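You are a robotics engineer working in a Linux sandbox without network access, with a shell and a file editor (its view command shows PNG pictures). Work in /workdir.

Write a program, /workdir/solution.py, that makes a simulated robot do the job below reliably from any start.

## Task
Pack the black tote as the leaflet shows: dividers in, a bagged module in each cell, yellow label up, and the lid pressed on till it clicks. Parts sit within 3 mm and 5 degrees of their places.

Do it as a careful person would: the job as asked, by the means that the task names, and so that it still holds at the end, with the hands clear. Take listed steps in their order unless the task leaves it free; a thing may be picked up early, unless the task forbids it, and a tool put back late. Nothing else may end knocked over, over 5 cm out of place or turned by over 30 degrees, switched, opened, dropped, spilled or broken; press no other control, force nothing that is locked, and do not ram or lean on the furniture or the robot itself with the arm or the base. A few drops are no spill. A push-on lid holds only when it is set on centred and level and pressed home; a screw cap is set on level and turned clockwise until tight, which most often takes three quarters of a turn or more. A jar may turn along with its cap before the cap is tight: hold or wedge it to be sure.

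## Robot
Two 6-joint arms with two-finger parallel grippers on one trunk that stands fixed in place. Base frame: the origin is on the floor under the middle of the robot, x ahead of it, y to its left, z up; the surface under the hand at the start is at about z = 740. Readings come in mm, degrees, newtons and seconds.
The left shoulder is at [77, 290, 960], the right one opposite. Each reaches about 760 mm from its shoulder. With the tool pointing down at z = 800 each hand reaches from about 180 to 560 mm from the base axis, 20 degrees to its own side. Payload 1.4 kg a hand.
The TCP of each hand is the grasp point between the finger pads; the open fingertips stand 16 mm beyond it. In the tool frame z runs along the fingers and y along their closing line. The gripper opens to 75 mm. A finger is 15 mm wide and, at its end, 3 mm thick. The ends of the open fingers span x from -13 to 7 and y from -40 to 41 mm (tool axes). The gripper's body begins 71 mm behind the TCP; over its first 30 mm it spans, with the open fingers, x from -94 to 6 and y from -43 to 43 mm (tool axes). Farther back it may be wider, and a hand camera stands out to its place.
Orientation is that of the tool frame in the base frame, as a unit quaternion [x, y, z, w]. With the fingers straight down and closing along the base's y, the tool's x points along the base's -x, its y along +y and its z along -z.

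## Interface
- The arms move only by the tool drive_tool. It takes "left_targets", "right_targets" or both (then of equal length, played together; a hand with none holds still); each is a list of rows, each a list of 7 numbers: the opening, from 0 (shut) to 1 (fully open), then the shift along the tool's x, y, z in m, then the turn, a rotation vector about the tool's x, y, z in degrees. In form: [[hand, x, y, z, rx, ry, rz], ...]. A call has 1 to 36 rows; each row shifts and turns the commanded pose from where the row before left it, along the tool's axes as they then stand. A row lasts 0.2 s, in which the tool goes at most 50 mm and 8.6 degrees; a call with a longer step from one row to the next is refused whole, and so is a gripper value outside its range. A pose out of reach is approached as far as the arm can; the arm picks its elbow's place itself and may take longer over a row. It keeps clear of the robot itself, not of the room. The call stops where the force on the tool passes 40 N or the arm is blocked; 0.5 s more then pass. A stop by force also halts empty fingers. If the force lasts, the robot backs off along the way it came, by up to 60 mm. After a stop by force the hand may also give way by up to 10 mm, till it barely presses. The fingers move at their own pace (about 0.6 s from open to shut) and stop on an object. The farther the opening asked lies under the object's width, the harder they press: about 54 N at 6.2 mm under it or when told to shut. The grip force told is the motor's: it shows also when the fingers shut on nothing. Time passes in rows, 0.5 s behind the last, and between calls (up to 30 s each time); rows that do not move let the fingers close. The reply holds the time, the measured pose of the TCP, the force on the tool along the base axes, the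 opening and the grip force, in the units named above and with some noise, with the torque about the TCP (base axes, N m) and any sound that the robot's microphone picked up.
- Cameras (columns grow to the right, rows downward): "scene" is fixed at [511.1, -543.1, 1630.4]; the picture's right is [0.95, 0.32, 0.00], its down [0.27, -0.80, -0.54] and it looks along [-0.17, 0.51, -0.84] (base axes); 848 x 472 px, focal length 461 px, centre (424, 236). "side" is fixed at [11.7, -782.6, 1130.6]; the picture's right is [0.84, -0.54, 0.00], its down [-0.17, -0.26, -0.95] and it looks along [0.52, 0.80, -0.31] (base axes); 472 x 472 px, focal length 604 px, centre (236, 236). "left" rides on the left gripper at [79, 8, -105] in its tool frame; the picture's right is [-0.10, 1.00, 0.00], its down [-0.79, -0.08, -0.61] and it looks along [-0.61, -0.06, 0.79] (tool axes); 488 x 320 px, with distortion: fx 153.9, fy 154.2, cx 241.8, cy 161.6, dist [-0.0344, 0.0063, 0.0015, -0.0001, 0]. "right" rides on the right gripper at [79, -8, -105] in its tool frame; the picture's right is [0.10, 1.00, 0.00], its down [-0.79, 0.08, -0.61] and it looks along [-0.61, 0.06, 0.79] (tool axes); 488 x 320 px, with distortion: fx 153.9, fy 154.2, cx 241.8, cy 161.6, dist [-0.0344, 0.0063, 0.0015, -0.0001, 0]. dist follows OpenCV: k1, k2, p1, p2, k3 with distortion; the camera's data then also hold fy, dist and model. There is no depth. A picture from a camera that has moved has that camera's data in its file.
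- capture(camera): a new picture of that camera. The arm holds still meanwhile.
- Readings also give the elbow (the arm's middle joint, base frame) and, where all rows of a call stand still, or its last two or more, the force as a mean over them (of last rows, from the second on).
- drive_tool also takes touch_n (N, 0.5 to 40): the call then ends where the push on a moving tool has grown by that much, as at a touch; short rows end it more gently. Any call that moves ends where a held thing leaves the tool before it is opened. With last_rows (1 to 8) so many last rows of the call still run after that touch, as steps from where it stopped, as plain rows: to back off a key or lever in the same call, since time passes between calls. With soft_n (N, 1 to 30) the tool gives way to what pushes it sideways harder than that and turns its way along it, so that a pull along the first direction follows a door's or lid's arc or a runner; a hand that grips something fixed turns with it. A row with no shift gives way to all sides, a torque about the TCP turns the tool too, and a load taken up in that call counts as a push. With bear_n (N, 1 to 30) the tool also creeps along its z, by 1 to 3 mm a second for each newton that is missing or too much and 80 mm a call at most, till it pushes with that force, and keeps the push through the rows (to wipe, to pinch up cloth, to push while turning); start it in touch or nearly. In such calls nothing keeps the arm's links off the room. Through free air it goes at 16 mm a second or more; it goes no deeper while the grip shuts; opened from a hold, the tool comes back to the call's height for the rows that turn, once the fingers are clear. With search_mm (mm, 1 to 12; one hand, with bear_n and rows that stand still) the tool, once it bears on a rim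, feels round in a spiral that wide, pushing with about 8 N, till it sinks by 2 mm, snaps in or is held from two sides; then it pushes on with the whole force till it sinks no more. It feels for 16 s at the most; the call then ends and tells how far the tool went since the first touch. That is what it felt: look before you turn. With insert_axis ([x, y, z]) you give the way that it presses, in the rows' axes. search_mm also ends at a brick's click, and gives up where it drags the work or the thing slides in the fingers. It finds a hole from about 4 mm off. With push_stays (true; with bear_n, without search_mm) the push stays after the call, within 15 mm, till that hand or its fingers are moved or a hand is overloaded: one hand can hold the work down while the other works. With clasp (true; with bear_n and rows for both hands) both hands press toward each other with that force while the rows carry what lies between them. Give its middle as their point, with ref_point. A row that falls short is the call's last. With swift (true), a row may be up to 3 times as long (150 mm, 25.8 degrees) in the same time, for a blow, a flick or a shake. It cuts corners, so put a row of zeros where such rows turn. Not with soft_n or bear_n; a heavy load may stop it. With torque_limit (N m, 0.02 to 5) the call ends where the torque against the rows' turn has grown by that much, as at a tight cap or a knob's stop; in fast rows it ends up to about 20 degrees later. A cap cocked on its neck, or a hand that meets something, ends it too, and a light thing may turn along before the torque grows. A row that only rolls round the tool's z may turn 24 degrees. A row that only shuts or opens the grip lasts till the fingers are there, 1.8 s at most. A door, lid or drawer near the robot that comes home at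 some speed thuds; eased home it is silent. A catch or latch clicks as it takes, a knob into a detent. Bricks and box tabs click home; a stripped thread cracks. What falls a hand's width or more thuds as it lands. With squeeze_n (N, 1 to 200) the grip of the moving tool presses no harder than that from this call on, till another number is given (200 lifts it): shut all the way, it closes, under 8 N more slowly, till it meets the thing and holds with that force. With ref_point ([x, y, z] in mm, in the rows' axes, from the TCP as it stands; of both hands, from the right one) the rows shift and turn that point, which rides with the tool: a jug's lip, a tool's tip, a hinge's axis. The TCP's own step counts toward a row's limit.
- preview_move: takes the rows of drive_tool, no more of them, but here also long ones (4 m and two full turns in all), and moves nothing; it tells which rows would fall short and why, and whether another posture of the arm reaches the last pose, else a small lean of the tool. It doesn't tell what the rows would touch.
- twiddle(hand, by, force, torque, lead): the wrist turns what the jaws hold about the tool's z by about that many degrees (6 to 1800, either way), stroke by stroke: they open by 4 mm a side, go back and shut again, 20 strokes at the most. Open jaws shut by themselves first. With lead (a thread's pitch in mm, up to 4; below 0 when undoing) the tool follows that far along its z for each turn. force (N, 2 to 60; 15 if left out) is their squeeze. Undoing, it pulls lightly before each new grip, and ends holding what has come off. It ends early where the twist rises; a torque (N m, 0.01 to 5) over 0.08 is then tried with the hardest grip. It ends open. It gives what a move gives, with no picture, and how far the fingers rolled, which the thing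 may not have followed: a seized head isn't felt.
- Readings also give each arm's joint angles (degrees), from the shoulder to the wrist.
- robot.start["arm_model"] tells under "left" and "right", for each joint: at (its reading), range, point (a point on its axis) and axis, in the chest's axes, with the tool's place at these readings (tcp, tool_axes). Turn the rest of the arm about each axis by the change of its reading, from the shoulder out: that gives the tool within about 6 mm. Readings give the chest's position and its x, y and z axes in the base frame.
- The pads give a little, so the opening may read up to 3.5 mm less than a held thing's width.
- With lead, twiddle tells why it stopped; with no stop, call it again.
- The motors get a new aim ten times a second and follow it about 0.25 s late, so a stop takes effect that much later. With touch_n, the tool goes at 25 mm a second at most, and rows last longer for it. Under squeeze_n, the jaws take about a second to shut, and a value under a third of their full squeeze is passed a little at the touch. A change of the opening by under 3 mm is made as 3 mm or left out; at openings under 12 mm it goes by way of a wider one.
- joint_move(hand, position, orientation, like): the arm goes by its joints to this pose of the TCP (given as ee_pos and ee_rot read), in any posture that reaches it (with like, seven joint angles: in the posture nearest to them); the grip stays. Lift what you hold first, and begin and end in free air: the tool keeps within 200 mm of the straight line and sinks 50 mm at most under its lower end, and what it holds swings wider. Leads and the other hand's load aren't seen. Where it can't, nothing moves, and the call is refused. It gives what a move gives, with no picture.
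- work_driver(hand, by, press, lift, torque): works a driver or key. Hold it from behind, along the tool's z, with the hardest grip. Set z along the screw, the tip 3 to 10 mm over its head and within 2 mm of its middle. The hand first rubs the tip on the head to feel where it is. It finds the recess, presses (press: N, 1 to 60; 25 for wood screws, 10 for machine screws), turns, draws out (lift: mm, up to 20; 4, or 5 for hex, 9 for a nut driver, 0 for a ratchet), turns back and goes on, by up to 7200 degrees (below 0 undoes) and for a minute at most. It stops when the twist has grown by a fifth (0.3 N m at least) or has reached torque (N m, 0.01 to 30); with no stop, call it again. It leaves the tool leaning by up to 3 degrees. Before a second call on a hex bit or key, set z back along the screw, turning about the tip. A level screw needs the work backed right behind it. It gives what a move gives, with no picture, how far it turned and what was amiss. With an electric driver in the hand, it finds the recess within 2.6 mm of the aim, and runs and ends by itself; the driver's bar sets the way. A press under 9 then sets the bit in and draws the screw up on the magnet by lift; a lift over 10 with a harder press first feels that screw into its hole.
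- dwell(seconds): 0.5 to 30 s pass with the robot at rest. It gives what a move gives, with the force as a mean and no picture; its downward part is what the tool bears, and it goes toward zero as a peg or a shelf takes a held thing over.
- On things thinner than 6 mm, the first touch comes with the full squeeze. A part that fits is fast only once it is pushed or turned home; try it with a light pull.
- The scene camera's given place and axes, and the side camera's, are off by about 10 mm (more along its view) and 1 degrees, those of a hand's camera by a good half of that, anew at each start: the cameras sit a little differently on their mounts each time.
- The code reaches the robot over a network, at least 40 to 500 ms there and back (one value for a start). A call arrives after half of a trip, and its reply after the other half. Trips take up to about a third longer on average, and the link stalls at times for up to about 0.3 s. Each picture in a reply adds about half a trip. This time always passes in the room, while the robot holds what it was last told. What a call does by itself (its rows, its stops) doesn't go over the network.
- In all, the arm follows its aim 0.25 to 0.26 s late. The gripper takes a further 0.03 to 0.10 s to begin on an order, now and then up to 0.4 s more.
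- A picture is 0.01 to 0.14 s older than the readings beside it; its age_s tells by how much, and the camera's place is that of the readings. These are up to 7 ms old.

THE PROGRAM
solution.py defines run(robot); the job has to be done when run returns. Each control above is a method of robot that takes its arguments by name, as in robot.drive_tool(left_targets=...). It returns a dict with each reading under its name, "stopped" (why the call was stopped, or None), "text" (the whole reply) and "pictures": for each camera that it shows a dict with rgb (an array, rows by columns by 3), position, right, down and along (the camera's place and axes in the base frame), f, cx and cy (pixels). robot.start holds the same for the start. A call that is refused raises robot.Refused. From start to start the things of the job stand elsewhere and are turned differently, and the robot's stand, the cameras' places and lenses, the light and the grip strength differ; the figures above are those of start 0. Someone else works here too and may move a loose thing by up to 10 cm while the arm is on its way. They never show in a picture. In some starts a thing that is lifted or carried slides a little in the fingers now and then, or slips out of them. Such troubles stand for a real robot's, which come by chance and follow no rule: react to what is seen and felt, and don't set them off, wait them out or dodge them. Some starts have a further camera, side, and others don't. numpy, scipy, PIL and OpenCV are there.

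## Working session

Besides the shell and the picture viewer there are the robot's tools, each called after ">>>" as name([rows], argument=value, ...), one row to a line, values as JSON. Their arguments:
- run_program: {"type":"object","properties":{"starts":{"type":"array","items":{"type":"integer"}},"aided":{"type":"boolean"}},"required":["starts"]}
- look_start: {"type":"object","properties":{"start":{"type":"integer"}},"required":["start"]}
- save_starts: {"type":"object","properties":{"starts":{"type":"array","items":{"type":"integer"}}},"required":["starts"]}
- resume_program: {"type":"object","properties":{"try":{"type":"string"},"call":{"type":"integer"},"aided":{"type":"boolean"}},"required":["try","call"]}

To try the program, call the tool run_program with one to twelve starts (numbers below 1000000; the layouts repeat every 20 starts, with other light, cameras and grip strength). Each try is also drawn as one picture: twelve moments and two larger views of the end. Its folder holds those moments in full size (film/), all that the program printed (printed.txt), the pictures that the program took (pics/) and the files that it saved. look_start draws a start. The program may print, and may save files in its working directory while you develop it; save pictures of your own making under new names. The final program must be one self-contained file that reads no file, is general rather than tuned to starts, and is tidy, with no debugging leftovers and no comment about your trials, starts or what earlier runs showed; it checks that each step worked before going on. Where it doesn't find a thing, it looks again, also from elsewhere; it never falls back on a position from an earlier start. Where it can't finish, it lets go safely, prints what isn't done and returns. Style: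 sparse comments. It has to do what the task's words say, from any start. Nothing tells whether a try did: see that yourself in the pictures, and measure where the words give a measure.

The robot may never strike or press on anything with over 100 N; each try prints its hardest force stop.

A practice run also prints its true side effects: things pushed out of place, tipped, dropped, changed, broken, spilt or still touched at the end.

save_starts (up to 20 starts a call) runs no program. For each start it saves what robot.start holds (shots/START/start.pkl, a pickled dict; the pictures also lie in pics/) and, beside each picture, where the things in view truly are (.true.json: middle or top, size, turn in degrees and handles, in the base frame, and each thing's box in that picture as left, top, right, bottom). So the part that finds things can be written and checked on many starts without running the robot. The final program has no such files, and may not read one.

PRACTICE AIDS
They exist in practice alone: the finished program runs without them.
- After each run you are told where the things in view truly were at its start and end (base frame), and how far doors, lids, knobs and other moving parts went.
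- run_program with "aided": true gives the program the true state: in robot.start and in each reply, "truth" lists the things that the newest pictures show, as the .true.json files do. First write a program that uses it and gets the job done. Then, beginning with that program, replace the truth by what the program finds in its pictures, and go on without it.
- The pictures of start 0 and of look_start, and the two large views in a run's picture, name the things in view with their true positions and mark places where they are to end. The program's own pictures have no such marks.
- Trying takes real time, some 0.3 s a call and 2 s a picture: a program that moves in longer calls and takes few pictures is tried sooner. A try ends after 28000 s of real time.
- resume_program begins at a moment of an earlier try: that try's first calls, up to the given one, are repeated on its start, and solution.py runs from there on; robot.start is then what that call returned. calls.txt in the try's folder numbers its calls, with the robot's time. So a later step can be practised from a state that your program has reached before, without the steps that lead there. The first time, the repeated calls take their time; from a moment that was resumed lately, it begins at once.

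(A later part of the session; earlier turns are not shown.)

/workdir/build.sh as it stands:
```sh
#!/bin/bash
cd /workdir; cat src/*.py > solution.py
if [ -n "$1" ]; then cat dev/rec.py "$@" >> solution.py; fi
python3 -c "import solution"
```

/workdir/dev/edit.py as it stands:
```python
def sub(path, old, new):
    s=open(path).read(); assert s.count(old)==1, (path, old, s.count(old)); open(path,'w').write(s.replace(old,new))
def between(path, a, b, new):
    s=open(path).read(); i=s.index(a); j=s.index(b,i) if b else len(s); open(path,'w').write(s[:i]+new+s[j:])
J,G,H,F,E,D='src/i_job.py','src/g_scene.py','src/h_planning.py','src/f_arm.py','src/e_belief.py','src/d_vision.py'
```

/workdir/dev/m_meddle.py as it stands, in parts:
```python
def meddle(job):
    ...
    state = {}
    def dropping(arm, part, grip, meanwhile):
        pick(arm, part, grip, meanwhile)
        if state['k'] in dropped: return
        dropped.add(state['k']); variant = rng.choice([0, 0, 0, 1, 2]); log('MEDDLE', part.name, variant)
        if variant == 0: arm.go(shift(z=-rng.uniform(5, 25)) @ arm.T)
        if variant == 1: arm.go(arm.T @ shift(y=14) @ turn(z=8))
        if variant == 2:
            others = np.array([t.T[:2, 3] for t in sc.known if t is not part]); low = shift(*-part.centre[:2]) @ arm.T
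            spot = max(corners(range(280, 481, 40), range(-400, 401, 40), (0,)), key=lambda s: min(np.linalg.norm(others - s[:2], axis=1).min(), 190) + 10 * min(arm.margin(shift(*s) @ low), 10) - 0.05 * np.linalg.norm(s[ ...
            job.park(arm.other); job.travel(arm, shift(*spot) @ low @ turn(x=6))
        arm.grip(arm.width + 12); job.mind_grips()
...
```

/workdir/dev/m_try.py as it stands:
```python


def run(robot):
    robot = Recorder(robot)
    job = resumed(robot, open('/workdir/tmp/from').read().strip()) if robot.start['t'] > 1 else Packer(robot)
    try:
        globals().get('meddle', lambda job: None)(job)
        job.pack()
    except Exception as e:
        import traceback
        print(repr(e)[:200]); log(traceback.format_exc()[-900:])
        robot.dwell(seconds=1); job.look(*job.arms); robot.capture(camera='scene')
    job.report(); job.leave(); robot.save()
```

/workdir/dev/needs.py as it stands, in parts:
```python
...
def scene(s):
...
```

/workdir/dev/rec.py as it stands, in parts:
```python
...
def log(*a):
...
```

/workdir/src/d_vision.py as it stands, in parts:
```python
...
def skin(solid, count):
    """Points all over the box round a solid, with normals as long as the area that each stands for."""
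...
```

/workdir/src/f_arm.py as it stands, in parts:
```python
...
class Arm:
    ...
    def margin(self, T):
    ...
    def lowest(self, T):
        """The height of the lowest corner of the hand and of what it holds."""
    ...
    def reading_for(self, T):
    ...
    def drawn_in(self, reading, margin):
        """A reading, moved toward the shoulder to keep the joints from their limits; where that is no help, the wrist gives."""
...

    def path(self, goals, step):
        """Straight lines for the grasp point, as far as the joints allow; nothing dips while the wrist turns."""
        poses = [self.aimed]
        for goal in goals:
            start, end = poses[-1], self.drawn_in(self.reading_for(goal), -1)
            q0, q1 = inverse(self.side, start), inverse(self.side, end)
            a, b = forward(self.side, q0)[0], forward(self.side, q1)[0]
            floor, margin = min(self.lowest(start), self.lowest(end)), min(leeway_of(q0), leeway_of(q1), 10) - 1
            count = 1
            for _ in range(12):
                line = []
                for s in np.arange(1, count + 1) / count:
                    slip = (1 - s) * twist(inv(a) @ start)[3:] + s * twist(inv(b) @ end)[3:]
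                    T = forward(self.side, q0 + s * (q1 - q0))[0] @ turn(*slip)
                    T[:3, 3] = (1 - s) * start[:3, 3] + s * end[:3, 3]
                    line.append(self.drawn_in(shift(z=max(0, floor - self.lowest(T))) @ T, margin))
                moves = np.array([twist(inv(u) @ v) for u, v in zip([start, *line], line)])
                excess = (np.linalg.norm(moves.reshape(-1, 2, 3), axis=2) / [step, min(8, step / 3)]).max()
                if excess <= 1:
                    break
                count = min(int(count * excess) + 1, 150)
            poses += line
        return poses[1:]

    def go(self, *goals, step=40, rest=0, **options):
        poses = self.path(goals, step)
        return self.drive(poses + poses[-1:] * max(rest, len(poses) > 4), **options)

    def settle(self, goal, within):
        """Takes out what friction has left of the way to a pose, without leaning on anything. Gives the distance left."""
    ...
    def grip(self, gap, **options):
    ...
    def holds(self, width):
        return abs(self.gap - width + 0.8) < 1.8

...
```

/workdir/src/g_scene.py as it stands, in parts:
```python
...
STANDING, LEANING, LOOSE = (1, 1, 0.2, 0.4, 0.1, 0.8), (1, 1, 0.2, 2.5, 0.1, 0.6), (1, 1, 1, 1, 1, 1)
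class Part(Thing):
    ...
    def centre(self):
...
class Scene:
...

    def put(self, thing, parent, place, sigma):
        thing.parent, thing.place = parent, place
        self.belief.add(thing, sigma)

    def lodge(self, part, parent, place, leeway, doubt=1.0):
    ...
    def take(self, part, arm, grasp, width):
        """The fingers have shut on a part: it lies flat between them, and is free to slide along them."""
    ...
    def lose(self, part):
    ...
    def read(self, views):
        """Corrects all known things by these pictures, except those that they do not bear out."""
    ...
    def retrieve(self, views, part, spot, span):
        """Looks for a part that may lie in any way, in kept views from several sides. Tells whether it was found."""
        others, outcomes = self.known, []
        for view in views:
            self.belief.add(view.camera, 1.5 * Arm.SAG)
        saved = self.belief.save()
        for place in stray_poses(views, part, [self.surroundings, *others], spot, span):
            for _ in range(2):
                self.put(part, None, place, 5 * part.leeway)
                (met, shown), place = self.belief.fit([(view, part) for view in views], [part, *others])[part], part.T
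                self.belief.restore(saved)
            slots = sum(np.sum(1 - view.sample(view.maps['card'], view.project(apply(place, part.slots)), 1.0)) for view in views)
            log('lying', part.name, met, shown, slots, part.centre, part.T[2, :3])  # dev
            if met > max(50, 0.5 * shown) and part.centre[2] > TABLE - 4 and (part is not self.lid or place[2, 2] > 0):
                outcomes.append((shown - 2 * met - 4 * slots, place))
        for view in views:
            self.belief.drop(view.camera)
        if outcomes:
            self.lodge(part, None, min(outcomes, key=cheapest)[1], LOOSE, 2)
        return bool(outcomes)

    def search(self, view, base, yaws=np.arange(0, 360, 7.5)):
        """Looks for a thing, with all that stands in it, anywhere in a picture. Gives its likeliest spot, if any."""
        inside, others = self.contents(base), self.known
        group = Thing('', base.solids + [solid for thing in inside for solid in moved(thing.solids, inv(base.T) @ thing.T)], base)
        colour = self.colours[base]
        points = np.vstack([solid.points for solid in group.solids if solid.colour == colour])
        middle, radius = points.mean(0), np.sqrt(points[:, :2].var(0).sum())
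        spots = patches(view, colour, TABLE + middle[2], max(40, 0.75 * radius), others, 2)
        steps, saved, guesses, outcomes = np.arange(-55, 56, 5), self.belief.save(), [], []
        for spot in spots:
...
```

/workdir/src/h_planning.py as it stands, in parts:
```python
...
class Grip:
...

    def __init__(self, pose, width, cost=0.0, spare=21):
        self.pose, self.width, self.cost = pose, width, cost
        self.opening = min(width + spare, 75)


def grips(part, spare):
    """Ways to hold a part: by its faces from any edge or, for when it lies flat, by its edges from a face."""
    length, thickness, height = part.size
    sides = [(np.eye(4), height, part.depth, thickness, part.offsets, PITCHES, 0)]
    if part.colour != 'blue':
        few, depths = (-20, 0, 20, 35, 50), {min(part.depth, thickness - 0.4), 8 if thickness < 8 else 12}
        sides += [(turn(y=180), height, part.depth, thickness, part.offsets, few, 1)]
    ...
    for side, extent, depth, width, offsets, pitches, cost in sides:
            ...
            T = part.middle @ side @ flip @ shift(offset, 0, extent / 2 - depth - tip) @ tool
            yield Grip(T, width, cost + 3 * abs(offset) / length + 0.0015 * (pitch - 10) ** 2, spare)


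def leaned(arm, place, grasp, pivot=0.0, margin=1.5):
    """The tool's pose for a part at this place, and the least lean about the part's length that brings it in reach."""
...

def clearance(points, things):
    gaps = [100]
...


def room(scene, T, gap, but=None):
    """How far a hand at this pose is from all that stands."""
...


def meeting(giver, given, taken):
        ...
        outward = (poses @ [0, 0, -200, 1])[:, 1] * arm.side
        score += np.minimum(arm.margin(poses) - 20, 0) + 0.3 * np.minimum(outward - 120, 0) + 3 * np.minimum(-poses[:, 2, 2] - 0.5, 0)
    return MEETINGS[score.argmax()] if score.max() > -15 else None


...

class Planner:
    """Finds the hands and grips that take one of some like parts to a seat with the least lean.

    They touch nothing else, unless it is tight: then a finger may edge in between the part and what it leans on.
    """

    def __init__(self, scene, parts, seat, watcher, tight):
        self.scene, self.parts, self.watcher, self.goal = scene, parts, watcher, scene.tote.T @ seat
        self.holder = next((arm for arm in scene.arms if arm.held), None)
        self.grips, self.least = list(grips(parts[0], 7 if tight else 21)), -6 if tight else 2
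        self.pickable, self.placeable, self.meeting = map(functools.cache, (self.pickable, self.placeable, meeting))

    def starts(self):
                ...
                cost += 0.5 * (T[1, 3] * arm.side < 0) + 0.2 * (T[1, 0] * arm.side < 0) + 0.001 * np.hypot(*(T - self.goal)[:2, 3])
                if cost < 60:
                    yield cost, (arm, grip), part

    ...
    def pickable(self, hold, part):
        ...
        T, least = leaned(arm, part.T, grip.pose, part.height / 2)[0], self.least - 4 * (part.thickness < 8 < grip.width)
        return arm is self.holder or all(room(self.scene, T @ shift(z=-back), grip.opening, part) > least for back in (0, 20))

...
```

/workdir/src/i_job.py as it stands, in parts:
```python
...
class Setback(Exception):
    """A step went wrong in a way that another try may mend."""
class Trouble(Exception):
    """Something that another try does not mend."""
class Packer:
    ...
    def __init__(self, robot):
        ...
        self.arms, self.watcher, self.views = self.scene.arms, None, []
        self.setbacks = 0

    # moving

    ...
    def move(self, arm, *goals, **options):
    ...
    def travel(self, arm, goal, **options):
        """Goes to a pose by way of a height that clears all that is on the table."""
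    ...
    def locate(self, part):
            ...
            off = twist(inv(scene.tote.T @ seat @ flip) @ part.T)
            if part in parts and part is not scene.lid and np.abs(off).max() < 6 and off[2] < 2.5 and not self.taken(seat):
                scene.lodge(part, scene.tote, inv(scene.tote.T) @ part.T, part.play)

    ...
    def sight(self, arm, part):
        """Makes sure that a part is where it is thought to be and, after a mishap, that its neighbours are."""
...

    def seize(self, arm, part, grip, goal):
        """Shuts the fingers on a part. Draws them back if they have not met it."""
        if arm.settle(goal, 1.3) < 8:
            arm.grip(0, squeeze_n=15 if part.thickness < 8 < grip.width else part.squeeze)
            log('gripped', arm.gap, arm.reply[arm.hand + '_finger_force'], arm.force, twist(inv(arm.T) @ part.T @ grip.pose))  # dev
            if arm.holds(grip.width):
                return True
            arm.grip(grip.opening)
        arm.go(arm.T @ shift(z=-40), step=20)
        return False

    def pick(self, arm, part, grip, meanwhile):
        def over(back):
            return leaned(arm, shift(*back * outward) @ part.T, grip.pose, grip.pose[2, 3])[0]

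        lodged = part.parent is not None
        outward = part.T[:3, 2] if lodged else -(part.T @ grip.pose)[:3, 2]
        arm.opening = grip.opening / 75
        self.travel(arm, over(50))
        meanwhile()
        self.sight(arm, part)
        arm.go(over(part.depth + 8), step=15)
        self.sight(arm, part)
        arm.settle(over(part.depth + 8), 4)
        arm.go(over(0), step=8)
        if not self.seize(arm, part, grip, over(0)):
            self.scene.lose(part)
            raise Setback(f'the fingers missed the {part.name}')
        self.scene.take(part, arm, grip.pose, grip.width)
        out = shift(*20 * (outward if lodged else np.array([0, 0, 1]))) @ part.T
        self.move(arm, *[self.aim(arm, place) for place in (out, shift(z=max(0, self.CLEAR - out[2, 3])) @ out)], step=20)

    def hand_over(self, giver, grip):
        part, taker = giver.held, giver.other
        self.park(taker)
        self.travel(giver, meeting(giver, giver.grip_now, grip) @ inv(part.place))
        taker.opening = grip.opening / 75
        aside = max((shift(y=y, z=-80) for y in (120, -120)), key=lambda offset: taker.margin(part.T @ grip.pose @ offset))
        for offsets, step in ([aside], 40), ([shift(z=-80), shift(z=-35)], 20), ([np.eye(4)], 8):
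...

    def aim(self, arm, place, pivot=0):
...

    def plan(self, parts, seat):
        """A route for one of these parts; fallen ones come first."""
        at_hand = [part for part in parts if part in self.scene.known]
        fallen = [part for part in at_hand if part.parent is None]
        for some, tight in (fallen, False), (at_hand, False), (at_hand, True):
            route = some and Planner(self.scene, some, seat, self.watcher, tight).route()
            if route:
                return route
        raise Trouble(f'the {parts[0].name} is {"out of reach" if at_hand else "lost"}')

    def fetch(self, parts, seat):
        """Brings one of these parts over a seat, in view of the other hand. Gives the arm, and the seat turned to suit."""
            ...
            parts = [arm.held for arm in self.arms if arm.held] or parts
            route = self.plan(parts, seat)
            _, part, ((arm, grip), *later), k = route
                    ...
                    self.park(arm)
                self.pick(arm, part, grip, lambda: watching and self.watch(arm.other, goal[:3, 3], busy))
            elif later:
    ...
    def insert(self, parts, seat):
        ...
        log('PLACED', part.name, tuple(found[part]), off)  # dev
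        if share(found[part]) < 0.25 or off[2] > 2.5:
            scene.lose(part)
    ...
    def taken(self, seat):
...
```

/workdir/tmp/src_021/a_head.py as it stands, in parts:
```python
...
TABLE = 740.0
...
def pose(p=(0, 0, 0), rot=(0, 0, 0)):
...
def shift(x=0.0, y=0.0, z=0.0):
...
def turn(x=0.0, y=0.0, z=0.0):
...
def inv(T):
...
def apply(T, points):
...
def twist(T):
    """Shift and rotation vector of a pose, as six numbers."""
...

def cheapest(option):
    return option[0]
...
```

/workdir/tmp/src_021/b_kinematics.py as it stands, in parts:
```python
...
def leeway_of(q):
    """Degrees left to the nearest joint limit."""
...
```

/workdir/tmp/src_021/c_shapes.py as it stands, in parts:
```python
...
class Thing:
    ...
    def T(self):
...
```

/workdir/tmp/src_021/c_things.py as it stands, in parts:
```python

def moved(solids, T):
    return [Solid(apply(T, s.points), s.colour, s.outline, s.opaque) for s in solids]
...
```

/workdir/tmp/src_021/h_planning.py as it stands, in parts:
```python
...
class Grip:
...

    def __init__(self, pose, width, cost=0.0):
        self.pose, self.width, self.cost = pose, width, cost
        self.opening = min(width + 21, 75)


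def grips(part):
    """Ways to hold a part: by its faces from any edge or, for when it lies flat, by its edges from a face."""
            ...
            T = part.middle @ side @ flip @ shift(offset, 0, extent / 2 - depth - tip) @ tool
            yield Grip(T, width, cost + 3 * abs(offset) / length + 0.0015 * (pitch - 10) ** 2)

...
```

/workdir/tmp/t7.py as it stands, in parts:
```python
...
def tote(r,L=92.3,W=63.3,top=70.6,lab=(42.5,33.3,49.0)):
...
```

```bash
cd /workdir && cat > /tmp/q.py <<'EOF'
import pickle,glob,re,numpy as np
np.set_printoptions(precision=0,suppress=True,linewidth=200)
for f in sorted(glob.glob('runs/0[12]*/log.pkl')):
    if not re.search('01[78]|020|023_start(10|29)',f): continue
    L=pickle.load(open(f,'rb'))
    if 'am' not in globals(): am=L[0][1]['arm_model']; print([j['range'] for j in am['left']['joints']] if 'joints' in am['left'] else am['left'])
    o=[]
    for h in 'left','right':
        q=np.array([np.delete(r[h+'_joint angles'],2) for c,r in L if h+'_joint angles' in r]); o+=[q.min(0)[2:],q.max(0)[2:]]
    # lag after the first move that follows a grip
    lag=[]
    for i,(c,r) in enumerate(L[:-2]):
        if c!='start' and c[0]=='drive_tool' and 'squeeze_n' in c[1]:
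            h=[k for k in c[1] if 'targets' in k][0][:-8]; c2,r2=L[i+1]
            if c2[0]=='drive_tool' and h+'_targets' in c2[1] and len(c2[1][h+'_targets'])>3:
                rows=np.array(c2[1][h+'_targets']); d=np.linalg.norm(rows[:,1:4].sum(0))*1000
                lag.append(d-np.linalg.norm(np.subtract(r2[h+'_ee_pos'],r[h+'_ee_pos'])))
    print(f[5:-8],*o,np.array(lag))
    del L
EOF
python3 /tmp/q.py
```

```text
{'at': [41.96, 13.25, 0.0, 81.29, 85.29, 89.65, 41.75], 'range': [[-148.0, 173.0], [-88.0, 118.0], [0.0, 0.0], [2.0, 175.0], [-88.0, 88.0], [2.0, 178.0], [-118.0, 118.0]], 'point': [[60.0, 300.0, -40.9], [74.9, 286.6, 0.0], [74.9, 286.6, 0.0], [119.9, 246.1, 257.0], [305.0, 79.7, 297.4], [334.5, 53.1, 223.5], [305.1, 79.3, 188.1]], 'axis': [[0.0, 0.0, -1.0], [0.6686, 0.7436, 0.0], [0.0, 0.0, 0.0], [0.6686, 0.7436, 0.0], [0.6686, 0.7436, 0.0], [0.7436, -0.6686, 0.0029], [0.0019, 0.0065, 1.0]], 'slides': [False, False, False, False, False, False, False], 'tcp': [260.9, 78.6, 57.2], 'tool_axes': [[-1.0, 0.0038, 0.0019], [0.0038, 1.0, -0.0065], [-0.0019, -0.0065, -1.0]]}
017_start104 [ 30.  12.  54. -79.] [156.  85. 104.  57.] [  37.   15.   62. -109.] [128.  81. 101.  48.] [2. 3. 3. 3. 5. 7. 6. 6. 6. 5. 5. 3. 5.]
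017_start17 [ 31. -69.  32. -91.] [159.  84. 120. 107.] [ 30. -72.  26. -75.] [172.  80.  99. 102.] [4. 6.]
017_start26 [  32.    9.   24. -115.] [120.  84. 100. 110.] [ 30.  32.  39. -90.] [117.  79. 123. 115.] [ 6.  5.  6.  1. 13.  6.  6.  5.  7.  4.  8.  5.  8.]
017_start34 [ 43.  24.  34. -66.] [118.  80. 114.  97.] [  30.   21.   49. -112.] [131.  86.  99. 115.] [ 4.  7. 21.  2.  6.  5.  5.  4.  6.  4.  5.  3.  8.]
018_start17 [ 33.  22.  32. -90.] [122.  83. 120.  50.] [ 30.  39.  26. -76.] [119.  80.  99.  32.] [7. 5.]
018_start26 [  32.    9.   25. -114.] [120.  84. 100. 110.] [ 31.  34.  39. -89.] [117.  86. 137. 114.] [ 5.  7.  5. -0.  8.  5.  7.  5.  8.  2.  6.  4.  7.]
018_start28 [ 32.   1.  41. -67.] [127.  83. 103. 115.] [  30.   28.   42. -115.] [116.  85. 102. 112.] [ 5.  6.  5.  7. 11.  6.  6.  7.  7.  4.  5.  2.  9.]
018_start29 [  32.    9.   49. -113.] [136.  80. 110. 109.] [ 21.   6.  26. -72.] [130.  87. 102. 116.] [4. 6. 5. 5. 8. 3. 7. 7. 4. 9. 6. 4. 7.]
020_start168 [ 39.   2.  42. -67.] [127.  83. 102. 115.] [  40.   30.   42. -114.] [116.  85. 102. 112.] [ 5.  7.  4.  6. 13.  7.  6.  6.  8.  3.]
020_start17 [ 29.  22.  32. -91.] [123.  82. 120.  60.] [ 31.  10.  26. -79.] [119.  86. 149. 111.] [6. 8. 6. 5. 8. 6. 1. 1. 8. 8. 4. 3. 4.]
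020_start28 [ 41.   2.  43. -67.] [127.  83. 102. 115.] [  40.   30.   42. -115.] [116.  85. 102.  54.] [ 5. 10.  2.  8. 11.  6.  9. 15.]
020_start41 [ 41.  38.  69. -91.] [117.  82. 104.  68.] [  33.   22.   74. -113.] [139.  88. 102.  34.] [7. 3. 5. 5. 5. 4.]
023_start10 [ 38.  -7.  65. -95.] [150.  83. 106. 115.] [  33.  -30.   42. -109.] [160.  87. 111.  54.] [ 3. 17.  6.  6.  7.  6.  3.  4.  5.  6.  5.  5.  6.  7.]
023_start29 [  36.    4.   47. -109.] [151.  82. 110. 115.] [  36.   -1.   42. -109.] [155.  83. 108.  65.] [4. 3. 5. 4. 5. 6. 1. 3. 5. 3. 3. 3. 9. 8.]
```

```bash
cd /workdir && cat > /tmp/e1.py <<'EOF'
from edit import *
A='src/a_head.py'
sub(A, '''def cheapest(option):''', '''def squared(T):
    """The pose turned about its origin till its steepest axis is upright."""
    axis = np.abs(T[2, :3]).argmax()
    normal = T[:3, axis] * np.sign(T[2, axis])
    return pose(T[:3, 3], turn(*np.degrees(np.cross(normal, (0, 0, 1))))[:3, :3] @ T[:3, :3])


def cheapest(option):''')
sub(F, "    def path(self, goals, step):", "    def path(self, goals, step, least):")
sub(F, "self.drawn_in(self.reading_for(goal), -1)", "self.drawn_in(self.reading_for(goal), least)")
sub(F, "min(leeway_of(q0), leeway_of(q1), 10) - 1", "np.clip(min(leeway_of(q0), leeway_of(q1)) - 1, least, 9)")
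sub(F, '''    def go(self, *goals, step=40, rest=0, **options):
        poses = self.path(goals, step)''', '''    def go(self, *goals, step=40, rest=0, margin=0.5, **options):
        poses = self.path(goals, step, margin)''')
sub(F, "return abs(self.gap - width + 0.8) < 1.8", "return abs(self.gap - width + 0.8) < 1.7 + 0.03 * width")
sub(J, '''        for _ in range(2):
            over = [shift(z=max(0, self.scene.top + 20 - arm.lowest(T))) @ T for T in (arm.T, goal)]
            if not self.move(arm, *over, goal, **options):''', '''        for margin in 0.5, 5:
            over = [shift(z=max(0, self.scene.top + 20 - arm.lowest(T))) @ T for T in (arm.T, goal)]
            if not self.move(arm, *over, goal, margin=margin, **options):''')
# planner
sub(H, '''    def __init__(self, pose, width, cost=0.0, spare=21):
        self.pose, self.width, self.cost = pose, width, cost
        self.opening = min(width + spare, 75)


def grips(part, spare):''', '''    def __init__(self, pose, width, cost=0.0):
        self.pose, self.width, self.cost = pose, width, cost
        self.opening = min(width + 21, 75)


def grips(part):''')
sub(H, "0.0015 * (pitch - 10) ** 2, spare)", "0.0015 * (pitch - 10) ** 2)")
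between(H, 'class Planner:', '        self.pickable, self.placeable, self.meeting', '''class Planner:
    """Finds the hands and grips that take one of some like parts to a seat with the least lean.

    The first hand opens by so much more than the part's width, keeps so far from all else, and shuns poses that have failed.
    """

    def __init__(self, scene, parts, seat, watcher, failed, spare, least):
        self.scene, self.parts, self.watcher, self.goal = scene, parts, watcher, scene.tote.T @ seat
        self.failed, self.spare, self.least = failed, spare, least
        self.holder = next((arm for arm in scene.arms if arm.held), None)
        self.grips = list(grips(parts[0]))
''')
sub(H, '''                if cost < 60:
''', '''                cost += sum(max(0, 4 - 0.05 * np.linalg.norm((T - U) * [60, 60, 60, 1])) for other, U in self.failed if other is arm)
                if cost < 60:
''')
sub(H, "room(self.scene, T @ shift(z=-back), grip.opening, part)", "room(self.scene, T @ shift(z=-back), min(grip.width + self.spare, 75), part)")
sub(H, "score += np.minimum(arm.margin(poses) - 20, 0) + 0.3", "margin = np.minimum(arm.margin(poses), arm.margin(poses @ shift(z=-80)) + 5)\n        score += np.minimum(margin - 20, 0) + 0.3")
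# clearance moves to the shapes, as the scene needs it too
s=open(H).read(); i=s.index('def clearance('); j=s.index('def room('); cl=s[i:j]; open(H,'w').write(s[:i]+s[j:])
sub('src/c_shapes.py', 'def moved(', cl+'def moved(') if 'def moved(' in open('src/c_shapes.py').read() else sub('src/c_things.py', 'def moved(', cl+'def moved(')
sub(G, '''        if outcomes:
            self.lodge(part, None, min(outcomes, key=cheapest)[1], LOOSE, 2)
        return bool(outcomes)
''', '''        if outcomes:
            self.lay(part, min(outcomes, key=cheapest)[1])
        return bool(outcomes)

    def lay(self, part, place):
        """Enters a loose part. One that seems to lie nearly flat on a free patch of the table does so exactly."""
        flat, points = squared(place @ part.middle) @ inv(part.middle), skin(part.solids[0], 100)[0]
        drop, upright = apply(flat, points)[:, 2].min() - TABLE, np.abs(flat[2, :3]).round()
        if np.abs(place[2, :3]).max() > 0.99 and drop < 7 and clearance(apply(shift(z=1.5 - drop) @ flat, points), self.known) > -1:
            self.lodge(part, None, shift(z=-drop) @ flat, np.r_[1 - upright, upright], 2)
        else:
            self.lodge(part, None, place, LOOSE, 2)
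''')
between(J, '    def seize(', '    def hand_over(', '''    def seize(self, arm, part, grip, goal):
        """Shuts the fingers on a part. Draws them back if they have not met it."""
        opening, edgewise = 75 * arm.opening, part.thickness < 8 < grip.width
        if arm.settle(goal @ shift(z=3 * edgewise), 1.3) < 8:
            arm.grip(0, squeeze_n=15 if edgewise else part.squeeze)
            log('gripped', arm.gap, arm.reply[arm.hand + '_finger_force'], arm.force, twist(inv(arm.T) @ part.T @ grip.pose))  # dev
            if arm.holds(grip.width):
                return True
            arm.grip(opening)
        arm.go(arm.T @ shift(z=-40), step=20)
        return False

    def pick(self, arm, part, grip, spare, meanwhile):
        def over(back):
            return leaned(arm, shift(*back * outward) @ part.T, grip.pose, grip.pose[2, 3])[0]

        lodged = part.parent is not None
        outward = part.T[:3, 2] if lodged else -(part.T @ grip.pose)[:3, 2]
        arm.opening = min(grip.width + spare, 75) / 75
        self.failed.append((arm, over(0)))
        self.travel(arm, over(50))
        meanwhile()
        self.sight(arm, part)
        arm.go(over(part.depth + 8), step=15)
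        self.sight(arm, part)
        arm.settle(over(part.depth + 8), spare / 5)
        arm.go(over(0), step=8)
        if not self.seize(arm, part, grip, over(0)):
            self.scene.lose(part)
            raise Setback(f'the fingers missed the {part.name}')
        self.failed.pop()
        self.scene.take(part, arm, grip.pose, grip.width)
        if not lodged and part.thickness < 8 and part.T[2, 2] > 0.95:  # aslant, it would jam between the holder's posts
            self.move(arm, self.aim(arm, squared(part.T)), step=10, rest=1)
        out = part.T @ shift(z=20) if lodged else shift(z=20) @ part.T
        self.move(arm, *[self.aim(arm, place) for place in (out, shift(z=max(0, self.CLEAR - out[2, 3])) @ out)], step=20)

''')
between(J, '    def plan(', '    def fetch(', '''    def plan(self, parts, seat):
        """A route for one of these parts, and how far to open for it. Fallen ones come first; at last a finger may edge its way in."""
        at_hand = [part for part in parts if part in self.scene.known]
        fallen = [part for part in at_hand if part.parent is None]
        for some, spare, least in (fallen, 21, 2), (at_hand, 21, 2), (at_hand, 8, 1), (at_hand, 8, -6):
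            route = some and Planner(self.scene, some, seat, self.watcher, self.failed, spare, least).route()
            if route:
                return route, spare
        raise Trouble(f'the {parts[0].name} is {"out of reach" if at_hand else "lost"}')

''')
sub(J, "route = self.plan(parts, seat)", "route, spare = self.plan(parts, seat)")
sub(J, "self.pick(arm, part, grip, lambda", "self.pick(arm, part, grip, spare, lambda")
sub(J, "        self.setbacks = 0\n\n    # moving", "        self.setbacks, self.failed = 0, []\n\n    # moving")
sub(J, "            self.setbacks = 0\n", "            self.setbacks, self.failed = 0, []\n")
sub('dev/m_meddle.py', "def dropping(arm, part, grip, meanwhile):\n        pick(arm, part, grip, meanwhile)", "def dropping(arm, part, *a):\n        pick(arm, part, *a)")
EOF
PYTHONPATH=dev python3 /tmp/e1.py; ./build.sh dev/m_try.py dev/m_meddle.py; (python3 dev/t_locate.py 021_start12:42:66:90 021_start3:9:15:21 > /tmp/o1 &  python3 dev/t_locate.py 023_start3:9:15 023_start15:25:31:37 > /tmp/o2; wait; cat /tmp/o1 /tmp/o2); grep -v "  cen\|  low\|lying\|align\|doubt" runs/023_start10/log.txt | cut -c1-200 | grep -B7 -A4 "not seen in its\|not where"
```

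```text
start12 42 module err [-7.4  1.4 -5. ] tilt 2 true 0 18s
start12 66 module err [-7.3  1.  -0.1] tilt 87 true 90 15s
start12 90 lid err [-9.1  3.   0.5] tilt 0 true 0 12s
start3 9 short divider err [-2.5  2.8  0. ] tilt 118 true 119 15s
start3 15 short divider err [-0.9  1.7  0.5] tilt 90 true 90 10s
start3 21 short divider err [-0.2  1.9  0.5] tilt 90 true 90 12s
start3 9 short divider err [2.1 2.6 0.5] tilt 90 true 90 11s
start3 15 short divider err [0.6 2.7 0.5] tilt 90 true 90 13s
start15 25 long divider err [ 7.2 -1.1  2.3] tilt 82 true 81 15s
start15 25 long divider err [ 5.6 -0.9  2.4] tilt 82 true 81 25s
start15 31 long divider err [ 6.  -2.4  0.5] tilt 90 true 90 14s
start15 31 long divider err [ 5.4 -1.3  2.9] tilt 86 true 90 28s
start15 37 long divider err [ 4.9 -0.9  0.5] tilt 90 true 90 15s
start15 37 long divider err [ 3.3 -0.8  7.1] tilt 89 true 90 30s
p33 gripped 2.00 53.80 [-0.2 1.1 0.2] [1.0 0.3 0.8 0.3 0.2 -0.1]
p35 held (177,189) (167,171) off [2.0 -1.8 82.8 -0.1 -0.1 0.4]
p37 held (164,179) (164,169) off [-0.2 -0.1 65.2 -0.1 -0.0 -0.0]
p39 held (125,172) (177,193) off [-0.3 -0.1 40.5 0.0 -0.1 0.2]
p39 release 748.00 [0.3 -0.0 1.1 -0.0 0.0 -0.1] [1.4 -0.5 0.4] 8.60
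p39 opened 11.00 [0.8 0.6 0.7 0.2 -0.1 -0.1]
p41 PLACED long divider (154,162) [0.0 0.0 2.6 -0.1 0.2 -0.1]
p41 SETBACK the long divider is not seen in its seat
p45 SNAP 230 441.10
p45 plan long divider 0.98 (left,[-28.0 0.0 51.3],[0.0 -20.0 0.0])
p46 at part (102,113) [488.3 346.2 745.9]
p47 at part (111,120) [488.3 346.2 745.9]
--
p68 at part (77,81) [347.6 -180.6 745.0]
p69 at part (80,80) [347.6 -180.5 745.0]
p69 gripped 20.40 32.20 [0.4 -0.3 0.9] [-1.4 -0.8 -0.4 0.2 -0.1 -0.1]
p69 MEDDLE module 0
p69 SETBACK the module slipped out
p73 plan module 0.78 (right,[0.0 0.0 63.3],[43.5 -0.0 174.7])
p74 at part (10,59) [392.7 -209.8 745.0]
p74 SETBACK the module is not where it was
p78 plan module 0.78 (right,[0.0 0.0 63.3],[0.0 -28.0 0.0])
p79 at part (47,47) [392.9 -210.2 745.3]
p80 at part (53,53) [392.9 -210.1 745.3]
p80 gripped 20.20 32.50 [1.2 0.6 0.6] [-0.2 -0.3 0.7 0.0 -0.2 0.0]
--
p92 held (67,71) (244,248) off [0.0 -0.6 8.4 0.0 -0.1 -0.0]
p92 release 756.00 [0.0 -0.6 8.4 0.0 -0.1 -0.0] [1.4 1.8 -1.4] 2.92
p92 opened 24.00 [0.1 -0.4 8.5 0.0 -0.1 -0.0]
p94 PLACED module (111,116) [0.1 -0.7 0.0 -0.0 0.0 -0.1]
p94 SNAP 452 861.30
p94 plan module 19.53 (right,[0.0 -14.5 29.0],[-0.0 127.3 -127.3]) (left,[25.0 0.0 62.3],[0.0 10.0 0.0])
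p95 at part (23,97) [334.4 -176.5 762.5]
p95 SETBACK the module is not where it was
p99 plan module 19.53 (right,[0.0 14.5 29.0],[-90.0 -0.0 0.0]) (left,[-25.0 0.0 62.3],[-15.7 0.0 179.3])
p100 at part (93,93) [335.4 -178.2 766.6]
p101 at part (108,108) [335.2 -178.4 766.8]
p101 gripped 57.20 36.60 [0.8 0.3 0.5] [-0.3 -0.3 -0.5 0.1 0.2 0.1]
```

```bash
cd /workdir && grep -h "PLACED.*divider" runs/0{17,18,20,21,23}*/log.txt | awk '{print $7}' | sort -n | tr '\n' ' '; cat > /tmp/e1.py <<'EOF'
from edit import *
sub(G, '''            if met > max(50, 0.5 * shown) and part.centre[2] > TABLE - 4 and (part is not self.lid or place[2, 2] > 0):
''', '''            possible = part.centre[2] > TABLE - 4 and (part is not self.lid or place[2, 2] > 0) and not self.filled(part, place)
            if possible and met > max(50, 0.5 * shown):
''')
sub(G, '''    def put(self, thing''', '''    def filled(self, part, place):
        """Whether a part like this one is known to be at a place."""
        return any(other.name == part.name and np.linalg.norm(other.centre - (place @ part.middle)[:3, 3]) < 10 for other in self.known)

    def put(self, thing''')
sub(J, "off[2] < 2.5 and not self.taken(seat)", "off[2] < 3.5 and not self.taken(seat)")
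sub(J, "or off[2] > 2.5:", "or off[2] > 3.5:")
EOF
PYTHONPATH=dev python3 /tmp/e1.py; python3 dev/t_locate.py 023_start15:31; ./build.sh dev/m_try.py
```

```text
-1.0 -0.8 -0.5 -0.4 -0.3 -0.3 -0.2 -0.2 -0.2 -0.1 -0.1 -0.1 -0.1 -0.1 -0.1 -0.1 -0.1 -0.1 -0.1 -0.1 -0.1 -0.1 -0.1 -0.1 -0.1 -0.0 -0.0 -0.0 0.0 0.0 0.0 0.0 0.1 0.1 0.1 0.1 0.1 0.1 0.1 0.1 0.2 0.2 0.2 0.2 0.2 0.2 0.2 0.2 0.2 0.3 0.3 0.3 0.3 0.3 0.3 0.3 0.3 0.3 0.3 0.3 0.3 0.3 0.5 0.5 0.5 0.6 0.8 0.9 start15 31 long divider err [ 6.  -2.4  0.5] tilt 90 true 90 14s
start15 31 long divider err [20.5 -1.4 12.7] tilt 11 true 90 30s
```

>>> run_program(starts=[2,6,9,14,37,48], aided=true)

```text
start 2: the program ran to its end; ended at 1187 s after 730 calls; force stops 0; side effects: none; picture: runs/024_start2/film.png
truly, at the start (base frame, mm): short divider middle [327.0, 318.0, 772.0], turned -83.0 degrees; long divider middle [366.0, 323.0, 772.0], turned -83.0 degrees; long divider middle [401.0, 328.0, 772.0], turned -83.0 degrees; long divider middle [437.0, 333.0, 772.0], turned -83.0 degrees; bagged module middle [305.0, -208.0, 774.0], turned -94.0 degrees; bagged module middle [358.0, -211.0, 774.0], turned -94.0 degrees; bagged module middle [412.0, -215.0, 774.0], turned -94.0 degrees; bagged module middle [466.0, -219.0, 774.0], turned -94.0 degrees; bagged module middle [297.0, -311.0, 774.0], turned -94.0 degrees; bagged module middle [351.0, -315.0, 774.0], turned -94.0 degrees; bagged module middle [405.0, -319.0, 774.0], turned -94.0 degrees; bagged module middle [459.0, -323.0, 774.0], turned -94.0 degrees; blue lid middle [319.0, 90.0, 758.0], turned 89.0 degrees; divider holder middle [382.0, 326.0, 751.0], turned -83.0 degrees; black tote middle [480.0, 30.0, 777.0], turned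 -90.0 degrees; bag holder middle [382.0, -265.0, 747.0], turned -94.0 degrees
truly, at the end (base frame, mm): short divider middle [480.0, 30.0, 773.0], turned 0.0 degrees; long divider middle [449.0, 30.0, 773.0], turned -90.0 degrees; long divider middle [481.0, 29.0, 773.0], turned -90.0 degrees; long divider middle [512.0, 30.0, 773.0], turned -90.0 degrees; bagged module middle [526.0, 74.0, 776.0], turned -90.0 degrees; bagged module middle [495.0, 74.0, 776.0], turned -90.0 degrees; bagged module middle [433.0, 74.0, 776.0], turned -91.0 degrees; bagged module middle [464.0, 73.0, 776.0], turned -91.0 degrees; bagged module middle [526.0, -15.0, 776.0], turned -90.0 degrees; bagged module middle [433.0, -14.0, 776.0], turned -91.0 degrees; bagged module middle [464.0, -14.0, 776.0], turned -90.0 degrees; bagged module middle [496.0, -14.0, 776.0], turned -90.0 degrees; blue lid middle [480.0, 30.0, 821.0], turned 90.0 degrees; divider holder middle [382.0, 326.0, 751.0], turned -82.0 degrees; bag holder middle [381.0, -265.0, 747.0], turned -94.0 degrees
The tote is packed and its lid has clicked.

start 6: the program ran to its end; ended at 1100 s after 745 calls; force stops 0; side effects: none; picture: runs/024_start6/film.png
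truly, at the start (base frame, mm): short divider middle [435.0, 367.0, 772.0], turned -100.0 degrees; long divider middle [473.0, 360.0, 772.0], turned -100.0 degrees; long divider middle [509.0, 354.0, 772.0], turned -100.0 degrees; long divider middle [544.0, 347.0, 772.0], turned -100.0 degrees; bagged module middle [461.0, -236.0, 774.0], turned -102.0 degrees; bagged module middle [514.0, -246.0, 774.0], turned -102.0 degrees; bagged module middle [567.0, -257.0, 774.0], turned -102.0 degrees; bagged module middle [620.0, -268.0, 774.0], turned -102.0 degrees; bagged module middle [441.0, -338.0, 774.0], turned -102.0 degrees; bagged module middle [493.0, -348.0, 774.0], turned -102.0 degrees; bagged module middle [546.0, -359.0, 774.0], turned -102.0 degrees; bagged module middle [599.0, -370.0, 774.0], turned -102.0 degrees; blue lid middle [340.0, 30.0, 758.0], turned -88.0 degrees; black tote middle [530.0, 30.0, 777.0], turned -90.0 degrees; divider holder middle [490.0, 357.0, 751.0], turned -100.0 degrees; bag holder middle [530.0, -303.0, 747.0], turned -102.0 degrees
truly, at the end (base frame, mm): long divider middle [531.0, 30.0, 773.0], turned -91.0 degrees; long divider middle [562.0, 30.0, 773.0], turned -91.0 degrees; long divider middle [500.0, 30.0, 773.0], turned -91.0 degrees; bagged module middle [576.0, 74.0, 776.0], turned -91.0 degrees; bagged module middle [546.0, 74.0, 776.0], turned -91.0 degrees; bagged module middle [515.0, 74.0, 776.0], turned -91.0 degrees; bagged module middle [513.0, -13.0, 776.0], turned -90.0 degrees; bagged module middle [485.0, 75.0, 776.0], turned 88.0 degrees; bagged module middle [573.0, -14.0, 776.0], turned 90.0 degrees; bagged module middle [545.0, -13.0, 776.0], turned 90.0 degrees; bagged module middle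 [485.0, -12.0, 776.0], turned 89.0 degrees; blue lid middle [530.0, 30.0, 821.0], turned -90.0 degrees; divider holder middle [490.0, 357.0, 751.0], turned -100.0 degrees; bag holder middle [530.0, -303.0, 747.0], turned -101.0 degrees; scrap tray middle [445.0, 700.0, 754.0], turned -93.0 degrees
The tote is packed and its lid has clicked.

start 9: the program ran to its end; ended at 1632 s after 1166 calls; force stops 0; side effects: none; picture: runs/024_start9/film.png
truly, at the start (base frame, mm): short divider middle [357.0, 298.0, 772.0], turned -109.0 degrees; long divider middle [394.0, 285.0, 772.0], turned -109.0 degrees; long divider middle [428.0, 273.0, 772.0], turned -109.0 degrees; long divider middle [462.0, 262.0, 772.0], turned -109.0 degrees; bagged module middle [444.0, -199.0, 774.0], turned -119.0 degrees; bagged module middle [491.0, -226.0, 774.0], turned -119.0 degrees; bagged module middle [538.0, -252.0, 774.0], turned -119.0 degrees; bagged module middle [586.0, -278.0, 774.0], turned -119.0 degrees; bagged module middle [393.0, -290.0, 774.0], turned -119.0 degrees; bagged module middle [440.0, -316.0, 774.0], turned -119.0 degrees; bagged module middle [487.0, -343.0, 774.0], turned -119.0 degrees; bagged module middle [535.0, -369.0, 774.0], turned -119.0 degrees; blue lid middle [356.0, 31.0, 758.0], turned -89.0 degrees; divider holder middle [410.0, 280.0, 751.0], turned -109.0 degrees; black tote middle [530.0, 30.0, 777.0], turned -90.0 degrees; bag holder middle [489.0, -284.0, 747.0], turned -119.0 degrees
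truly, at the end (base frame, mm): short divider middle [531.0, 30.0, 773.0], turned 180.0 degrees; long divider middle [500.0, 31.0, 773.0], turned -90.0 degrees; long divider middle [530.0, 30.0, 773.0], turned -90.0 degrees; long divider middle [562.0, 31.0, 773.0], turned -90.0 degrees; bagged module middle [576.0, 72.0, 776.0], turned -93.0 degrees; bagged module middle [516.0, 74.0, 776.0], turned -90.0 degrees; bagged module middle [484.0, 75.0, 776.0], turned -91.0 degrees; bagged module middle [544.0, -11.0, 776.0], turned -89.0 degrees; bagged module middle [549.0, 75.0, 776.0], turned -92.0 degrees; bagged module middle [576.0, -14.0, 776.0], turned -90.0 degrees; bagged module middle [515.0, -14.0, 776.0], turned -90.0 degrees; bagged module middle [488.0, -14.0, 776.0], turned -90.0 degrees; blue lid middle [531.0, 30.0, 821.0], turned -90.0 degrees; divider holder middle [410.0, 280.0, 751.0], turned -109.0 degrees; bag holder middle [489.0, -284.0, 747.0], turned -119.0 degrees; scrap tray middle [445.0, 700.0, 754.0], turned -93.0 degrees
the module does not go in; trying again
the module does not go in; trying again
the module does not go in; trying again
the module does not go in; trying again
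the module does not go in; trying again
the module does not go in; trying again
the module does not go in; trying again
the module does not go in; trying again
the module does not go in; trying again
the module does not go in; trying again
the module does not go in; trying again
The tote is packed and its lid has clicked.

start 14: the program ran to its end; ended at 1073 s after 667 calls; force stops 0; side effects: bagged module on the floor; picture: runs/024_start14/film.png
truly, at the start (base frame, mm): short divider middle [432.0, 97.0, 772.0], turned -80.0 degrees; long divider middle [470.0, 104.0, 772.0], turned -80.0 degrees; long divider middle [506.0, 110.0, 772.0], turned -80.0 degrees; long divider middle [541.0, 116.0, 772.0], turned -80.0 degrees; bagged module middle [332.0, -310.0, 774.0], turned -88.0 degrees; bagged module middle [386.0, -308.0, 774.0], turned -88.0 degrees; bagged module middle [440.0, -305.0, 774.0], turned -88.0 degrees; bagged module middle [494.0, -303.0, 774.0], turned -88.0 degrees; bagged module middle [337.0, -414.0, 774.0], turned -88.0 degrees; bagged module middle [391.0, -412.0, 774.0], turned -88.0 degrees; bagged module middle [444.0, -409.0, 774.0], turned -88.0 degrees; bagged module middle [498.0, -407.0, 774.0], turned -88.0 degrees; blue lid middle [357.0, -89.0, 758.0], turned -90.0 degrees; scrap tray middle [445.0, 550.0, 754.0], turned -93.0 degrees; bag holder middle [415.0, -358.0, 747.0], turned -88.0 degrees; divider holder middle [487.0, 107.0, 751.0], turned -80.0 degrees
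truly, at the end (base frame, mm): short divider middle [531.0, -120.0, 773.0], turned 180.0 degrees; long divider middle [561.0, -120.0, 773.0], turned -90.0 degrees; long divider middle [530.0, -120.0, 773.0], turned -90.0 degrees; long divider middle [501.0, -120.0, 773.0], turned -90.0 degrees; bagged module middle [332.0, -310.0, 774.0], turned -88.0 degrees; bagged module middle [386.0, -308.0, 774.0], turned -88.0 degrees; bagged module middle [440.0, -305.0, 774.0], turned -88.0 degrees; bagged module middle [494.0, -303.0, 774.0], turned -88.0 degrees; bagged module middle [337.0, -414.0, 774.0], turned -88.0 degrees; bagged module middle [391.0, -412.0, 774.0], turned -88.0 degrees; bagged module middle [819.0, -362.0, 10.0], turned 101.0 degrees; bagged module middle [498.0, -407.0, 774.0], turned -88.0 degrees; blue lid middle [357.0, -89.0, 758.0], turned -90.0 degrees; bag holder middle [415.0, -358.0, 747.0], turned -88.0 degrees; scrap tray middle [445.0, 550.0, 754.0], turned -93.0 degrees
the module does not go in; trying again
the module does not go in; trying again
the module does not go in; trying again
the module does not go in; trying again
the module does not go in; trying again
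the module does not go in; trying again
the module does not go in; trying again
the module does not go in; trying again
the module does not go in; trying again
the module does not go in; trying again
the module does not go in; trying again
Trouble(Setback('the module does not go in'))
Not in place: 8 x module, 1 x lid

start 37: the program ran to its end; ended at 2034 s after 1128 calls; force stops 0; side effects: none; picture: runs/024_start37/film.png
truly, at the start (base frame, mm): short divider middle [488.0, 210.0, 772.0], turned -82.0 degrees; long divider middle [527.0, 216.0, 772.0], turned -82.0 degrees; long divider middle [562.0, 221.0, 772.0], turned -82.0 degrees; long divider middle [598.0, 227.0, 772.0], turned -82.0 degrees; bagged module middle [482.0, -366.0, 774.0], turned -79.0 degrees; bagged module middle [535.0, -356.0, 774.0], turned -79.0 degrees; bagged module middle [588.0, -346.0, 774.0], turned -79.0 degrees; bagged module middle [641.0, -336.0, 774.0], turned -79.0 degrees; bagged module middle [501.0, -468.0, 774.0], turned -79.0 degrees; bagged module middle [554.0, -458.0, 774.0], turned -79.0 degrees; bagged module middle [608.0, -448.0, 774.0], turned -79.0 degrees; bagged module middle [661.0, -438.0, 774.0], turned -79.0 degrees; blue lid middle [396.0, -69.0, 758.0], turned -83.0 degrees; scrap tray middle [495.0, 600.0, 754.0], turned -93.0 degrees; divider holder middle [543.0, 219.0, 751.0], turned -82.0 degrees; bag holder middle [571.0, -402.0, 747.0], turned -79.0 degrees
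truly, at the end (base frame, mm): short divider middle [580.0, -70.0, 773.0], turned 0.0 degrees; long divider middle [580.0, -70.0, 773.0], turned -90.0 degrees; long divider middle [611.0, -70.0, 773.0], turned -90.0 degrees; long divider middle [549.0, -69.0, 773.0], turned -90.0 degrees; bagged module middle [625.0, -26.0, 776.0], turned 91.0 degrees; bagged module middle [535.0, -27.0, 776.0], turned -90.0 degrees; bagged module middle [564.0, -26.0, 776.0], turned 90.0 degrees; bagged module middle [566.0, -113.0, 776.0], turned 90.0 degrees; bagged module middle [594.0, -26.0, 776.0], turned 90.0 degrees; bagged module middle [627.0, -115.0, 776.0], turned 90.0 degrees; bagged module middle [596.0, -111.0, 776.0], turned 90.0 degrees; bagged module middle [535.0, -114.0, 776.0], turned 90.0 degrees; blue lid middle [580.0, -70.0, 821.0], turned -90.0 degrees; scrap tray middle [495.0, 600.0, 754.0], turned -93.0 degrees; bag holder middle [572.0, -402.0, 747.0], turned -80.0 degrees; divider holder middle [543.0, 219.0, 751.0], turned -82.0 degrees
the module does not go in; trying again
the module does not go in; trying again
the module does not go in; trying again
the module does not go in; trying again
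the module does not go in; trying again
the module does not go in; trying again
the module does not go in; trying again
the module does not go in; trying again
the module does not go in; trying again
The tote is packed and its lid has clicked.

start 48: the program ran to its end; ended at 1341 s after 835 calls; force stops 0; side effects: none; picture: runs/024_start48/film.png
truly, at the start (base frame, mm): short divider middle [405.0, 349.0, 772.0], turned -130.0 degrees; long divider middle [435.0, 324.0, 772.0], turned -130.0 degrees; long divider middle [463.0, 301.0, 772.0], turned -130.0 degrees; long divider middle [491.0, 278.0, 772.0], turned -130.0 degrees; bagged module middle [418.0, -207.0, 774.0], turned -80.0 degrees; bagged module middle [471.0, -198.0, 774.0], turned -80.0 degrees; bagged module middle [525.0, -189.0, 774.0], turned -80.0 degrees; bagged module middle [578.0, -179.0, 774.0], turned -80.0 degrees; bagged module middle [436.0, -310.0, 774.0], turned -80.0 degrees; bagged module middle [489.0, -300.0, 774.0], turned -80.0 degrees; bagged module middle [542.0, -291.0, 774.0], turned -80.0 degrees; bagged module middle [596.0, -282.0, 774.0], turned -80.0 degrees; blue lid middle [344.0, 38.0, 758.0], turned -89.0 degrees; divider holder middle [448.0, 313.0, 751.0], turned -130.0 degrees; black tote middle [530.0, 30.0, 777.0], turned -90.0 degrees; bag holder middle [507.0, -245.0, 747.0], turned -80.0 degrees
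truly, at the end (base frame, mm): short divider middle [531.0, 30.0, 773.0], turned 180.0 degrees; long divider middle [499.0, 30.0, 773.0], turned -90.0 degrees; long divider middle [562.0, 30.0, 773.0], turned -90.0 degrees; long divider middle [531.0, 30.0, 773.0], turned -90.0 degrees; bagged module middle [577.0, 73.0, 776.0], turned -90.0 degrees; bagged module middle [482.0, 74.0, 776.0], turned -90.0 degrees; bagged module middle [546.0, 74.0, 776.0], turned -90.0 degrees; bagged module middle [514.0, -14.0, 776.0], turned -90.0 degrees; bagged module middle [547.0, -15.0, 776.0], turned -90.0 degrees; bagged module middle [574.0, -15.0, 776.0], turned -90.0 degrees; bagged module middle [516.0, 73.0, 776.0], turned -90.0 degrees; bagged module middle [484.0, -14.0, 776.0], turned -90.0 degrees; blue lid middle [531.0, 30.0, 821.0], turned -90.0 degrees; divider holder middle [448.0, 313.0, 751.0], turned -130.0 degrees; bag holder middle [507.0, -245.0, 747.0], turned -80.0 degrees; scrap tray middle [445.0, 700.0, 754.0], turned -93.0 degrees
The tote is packed and its lid has clicked.
```

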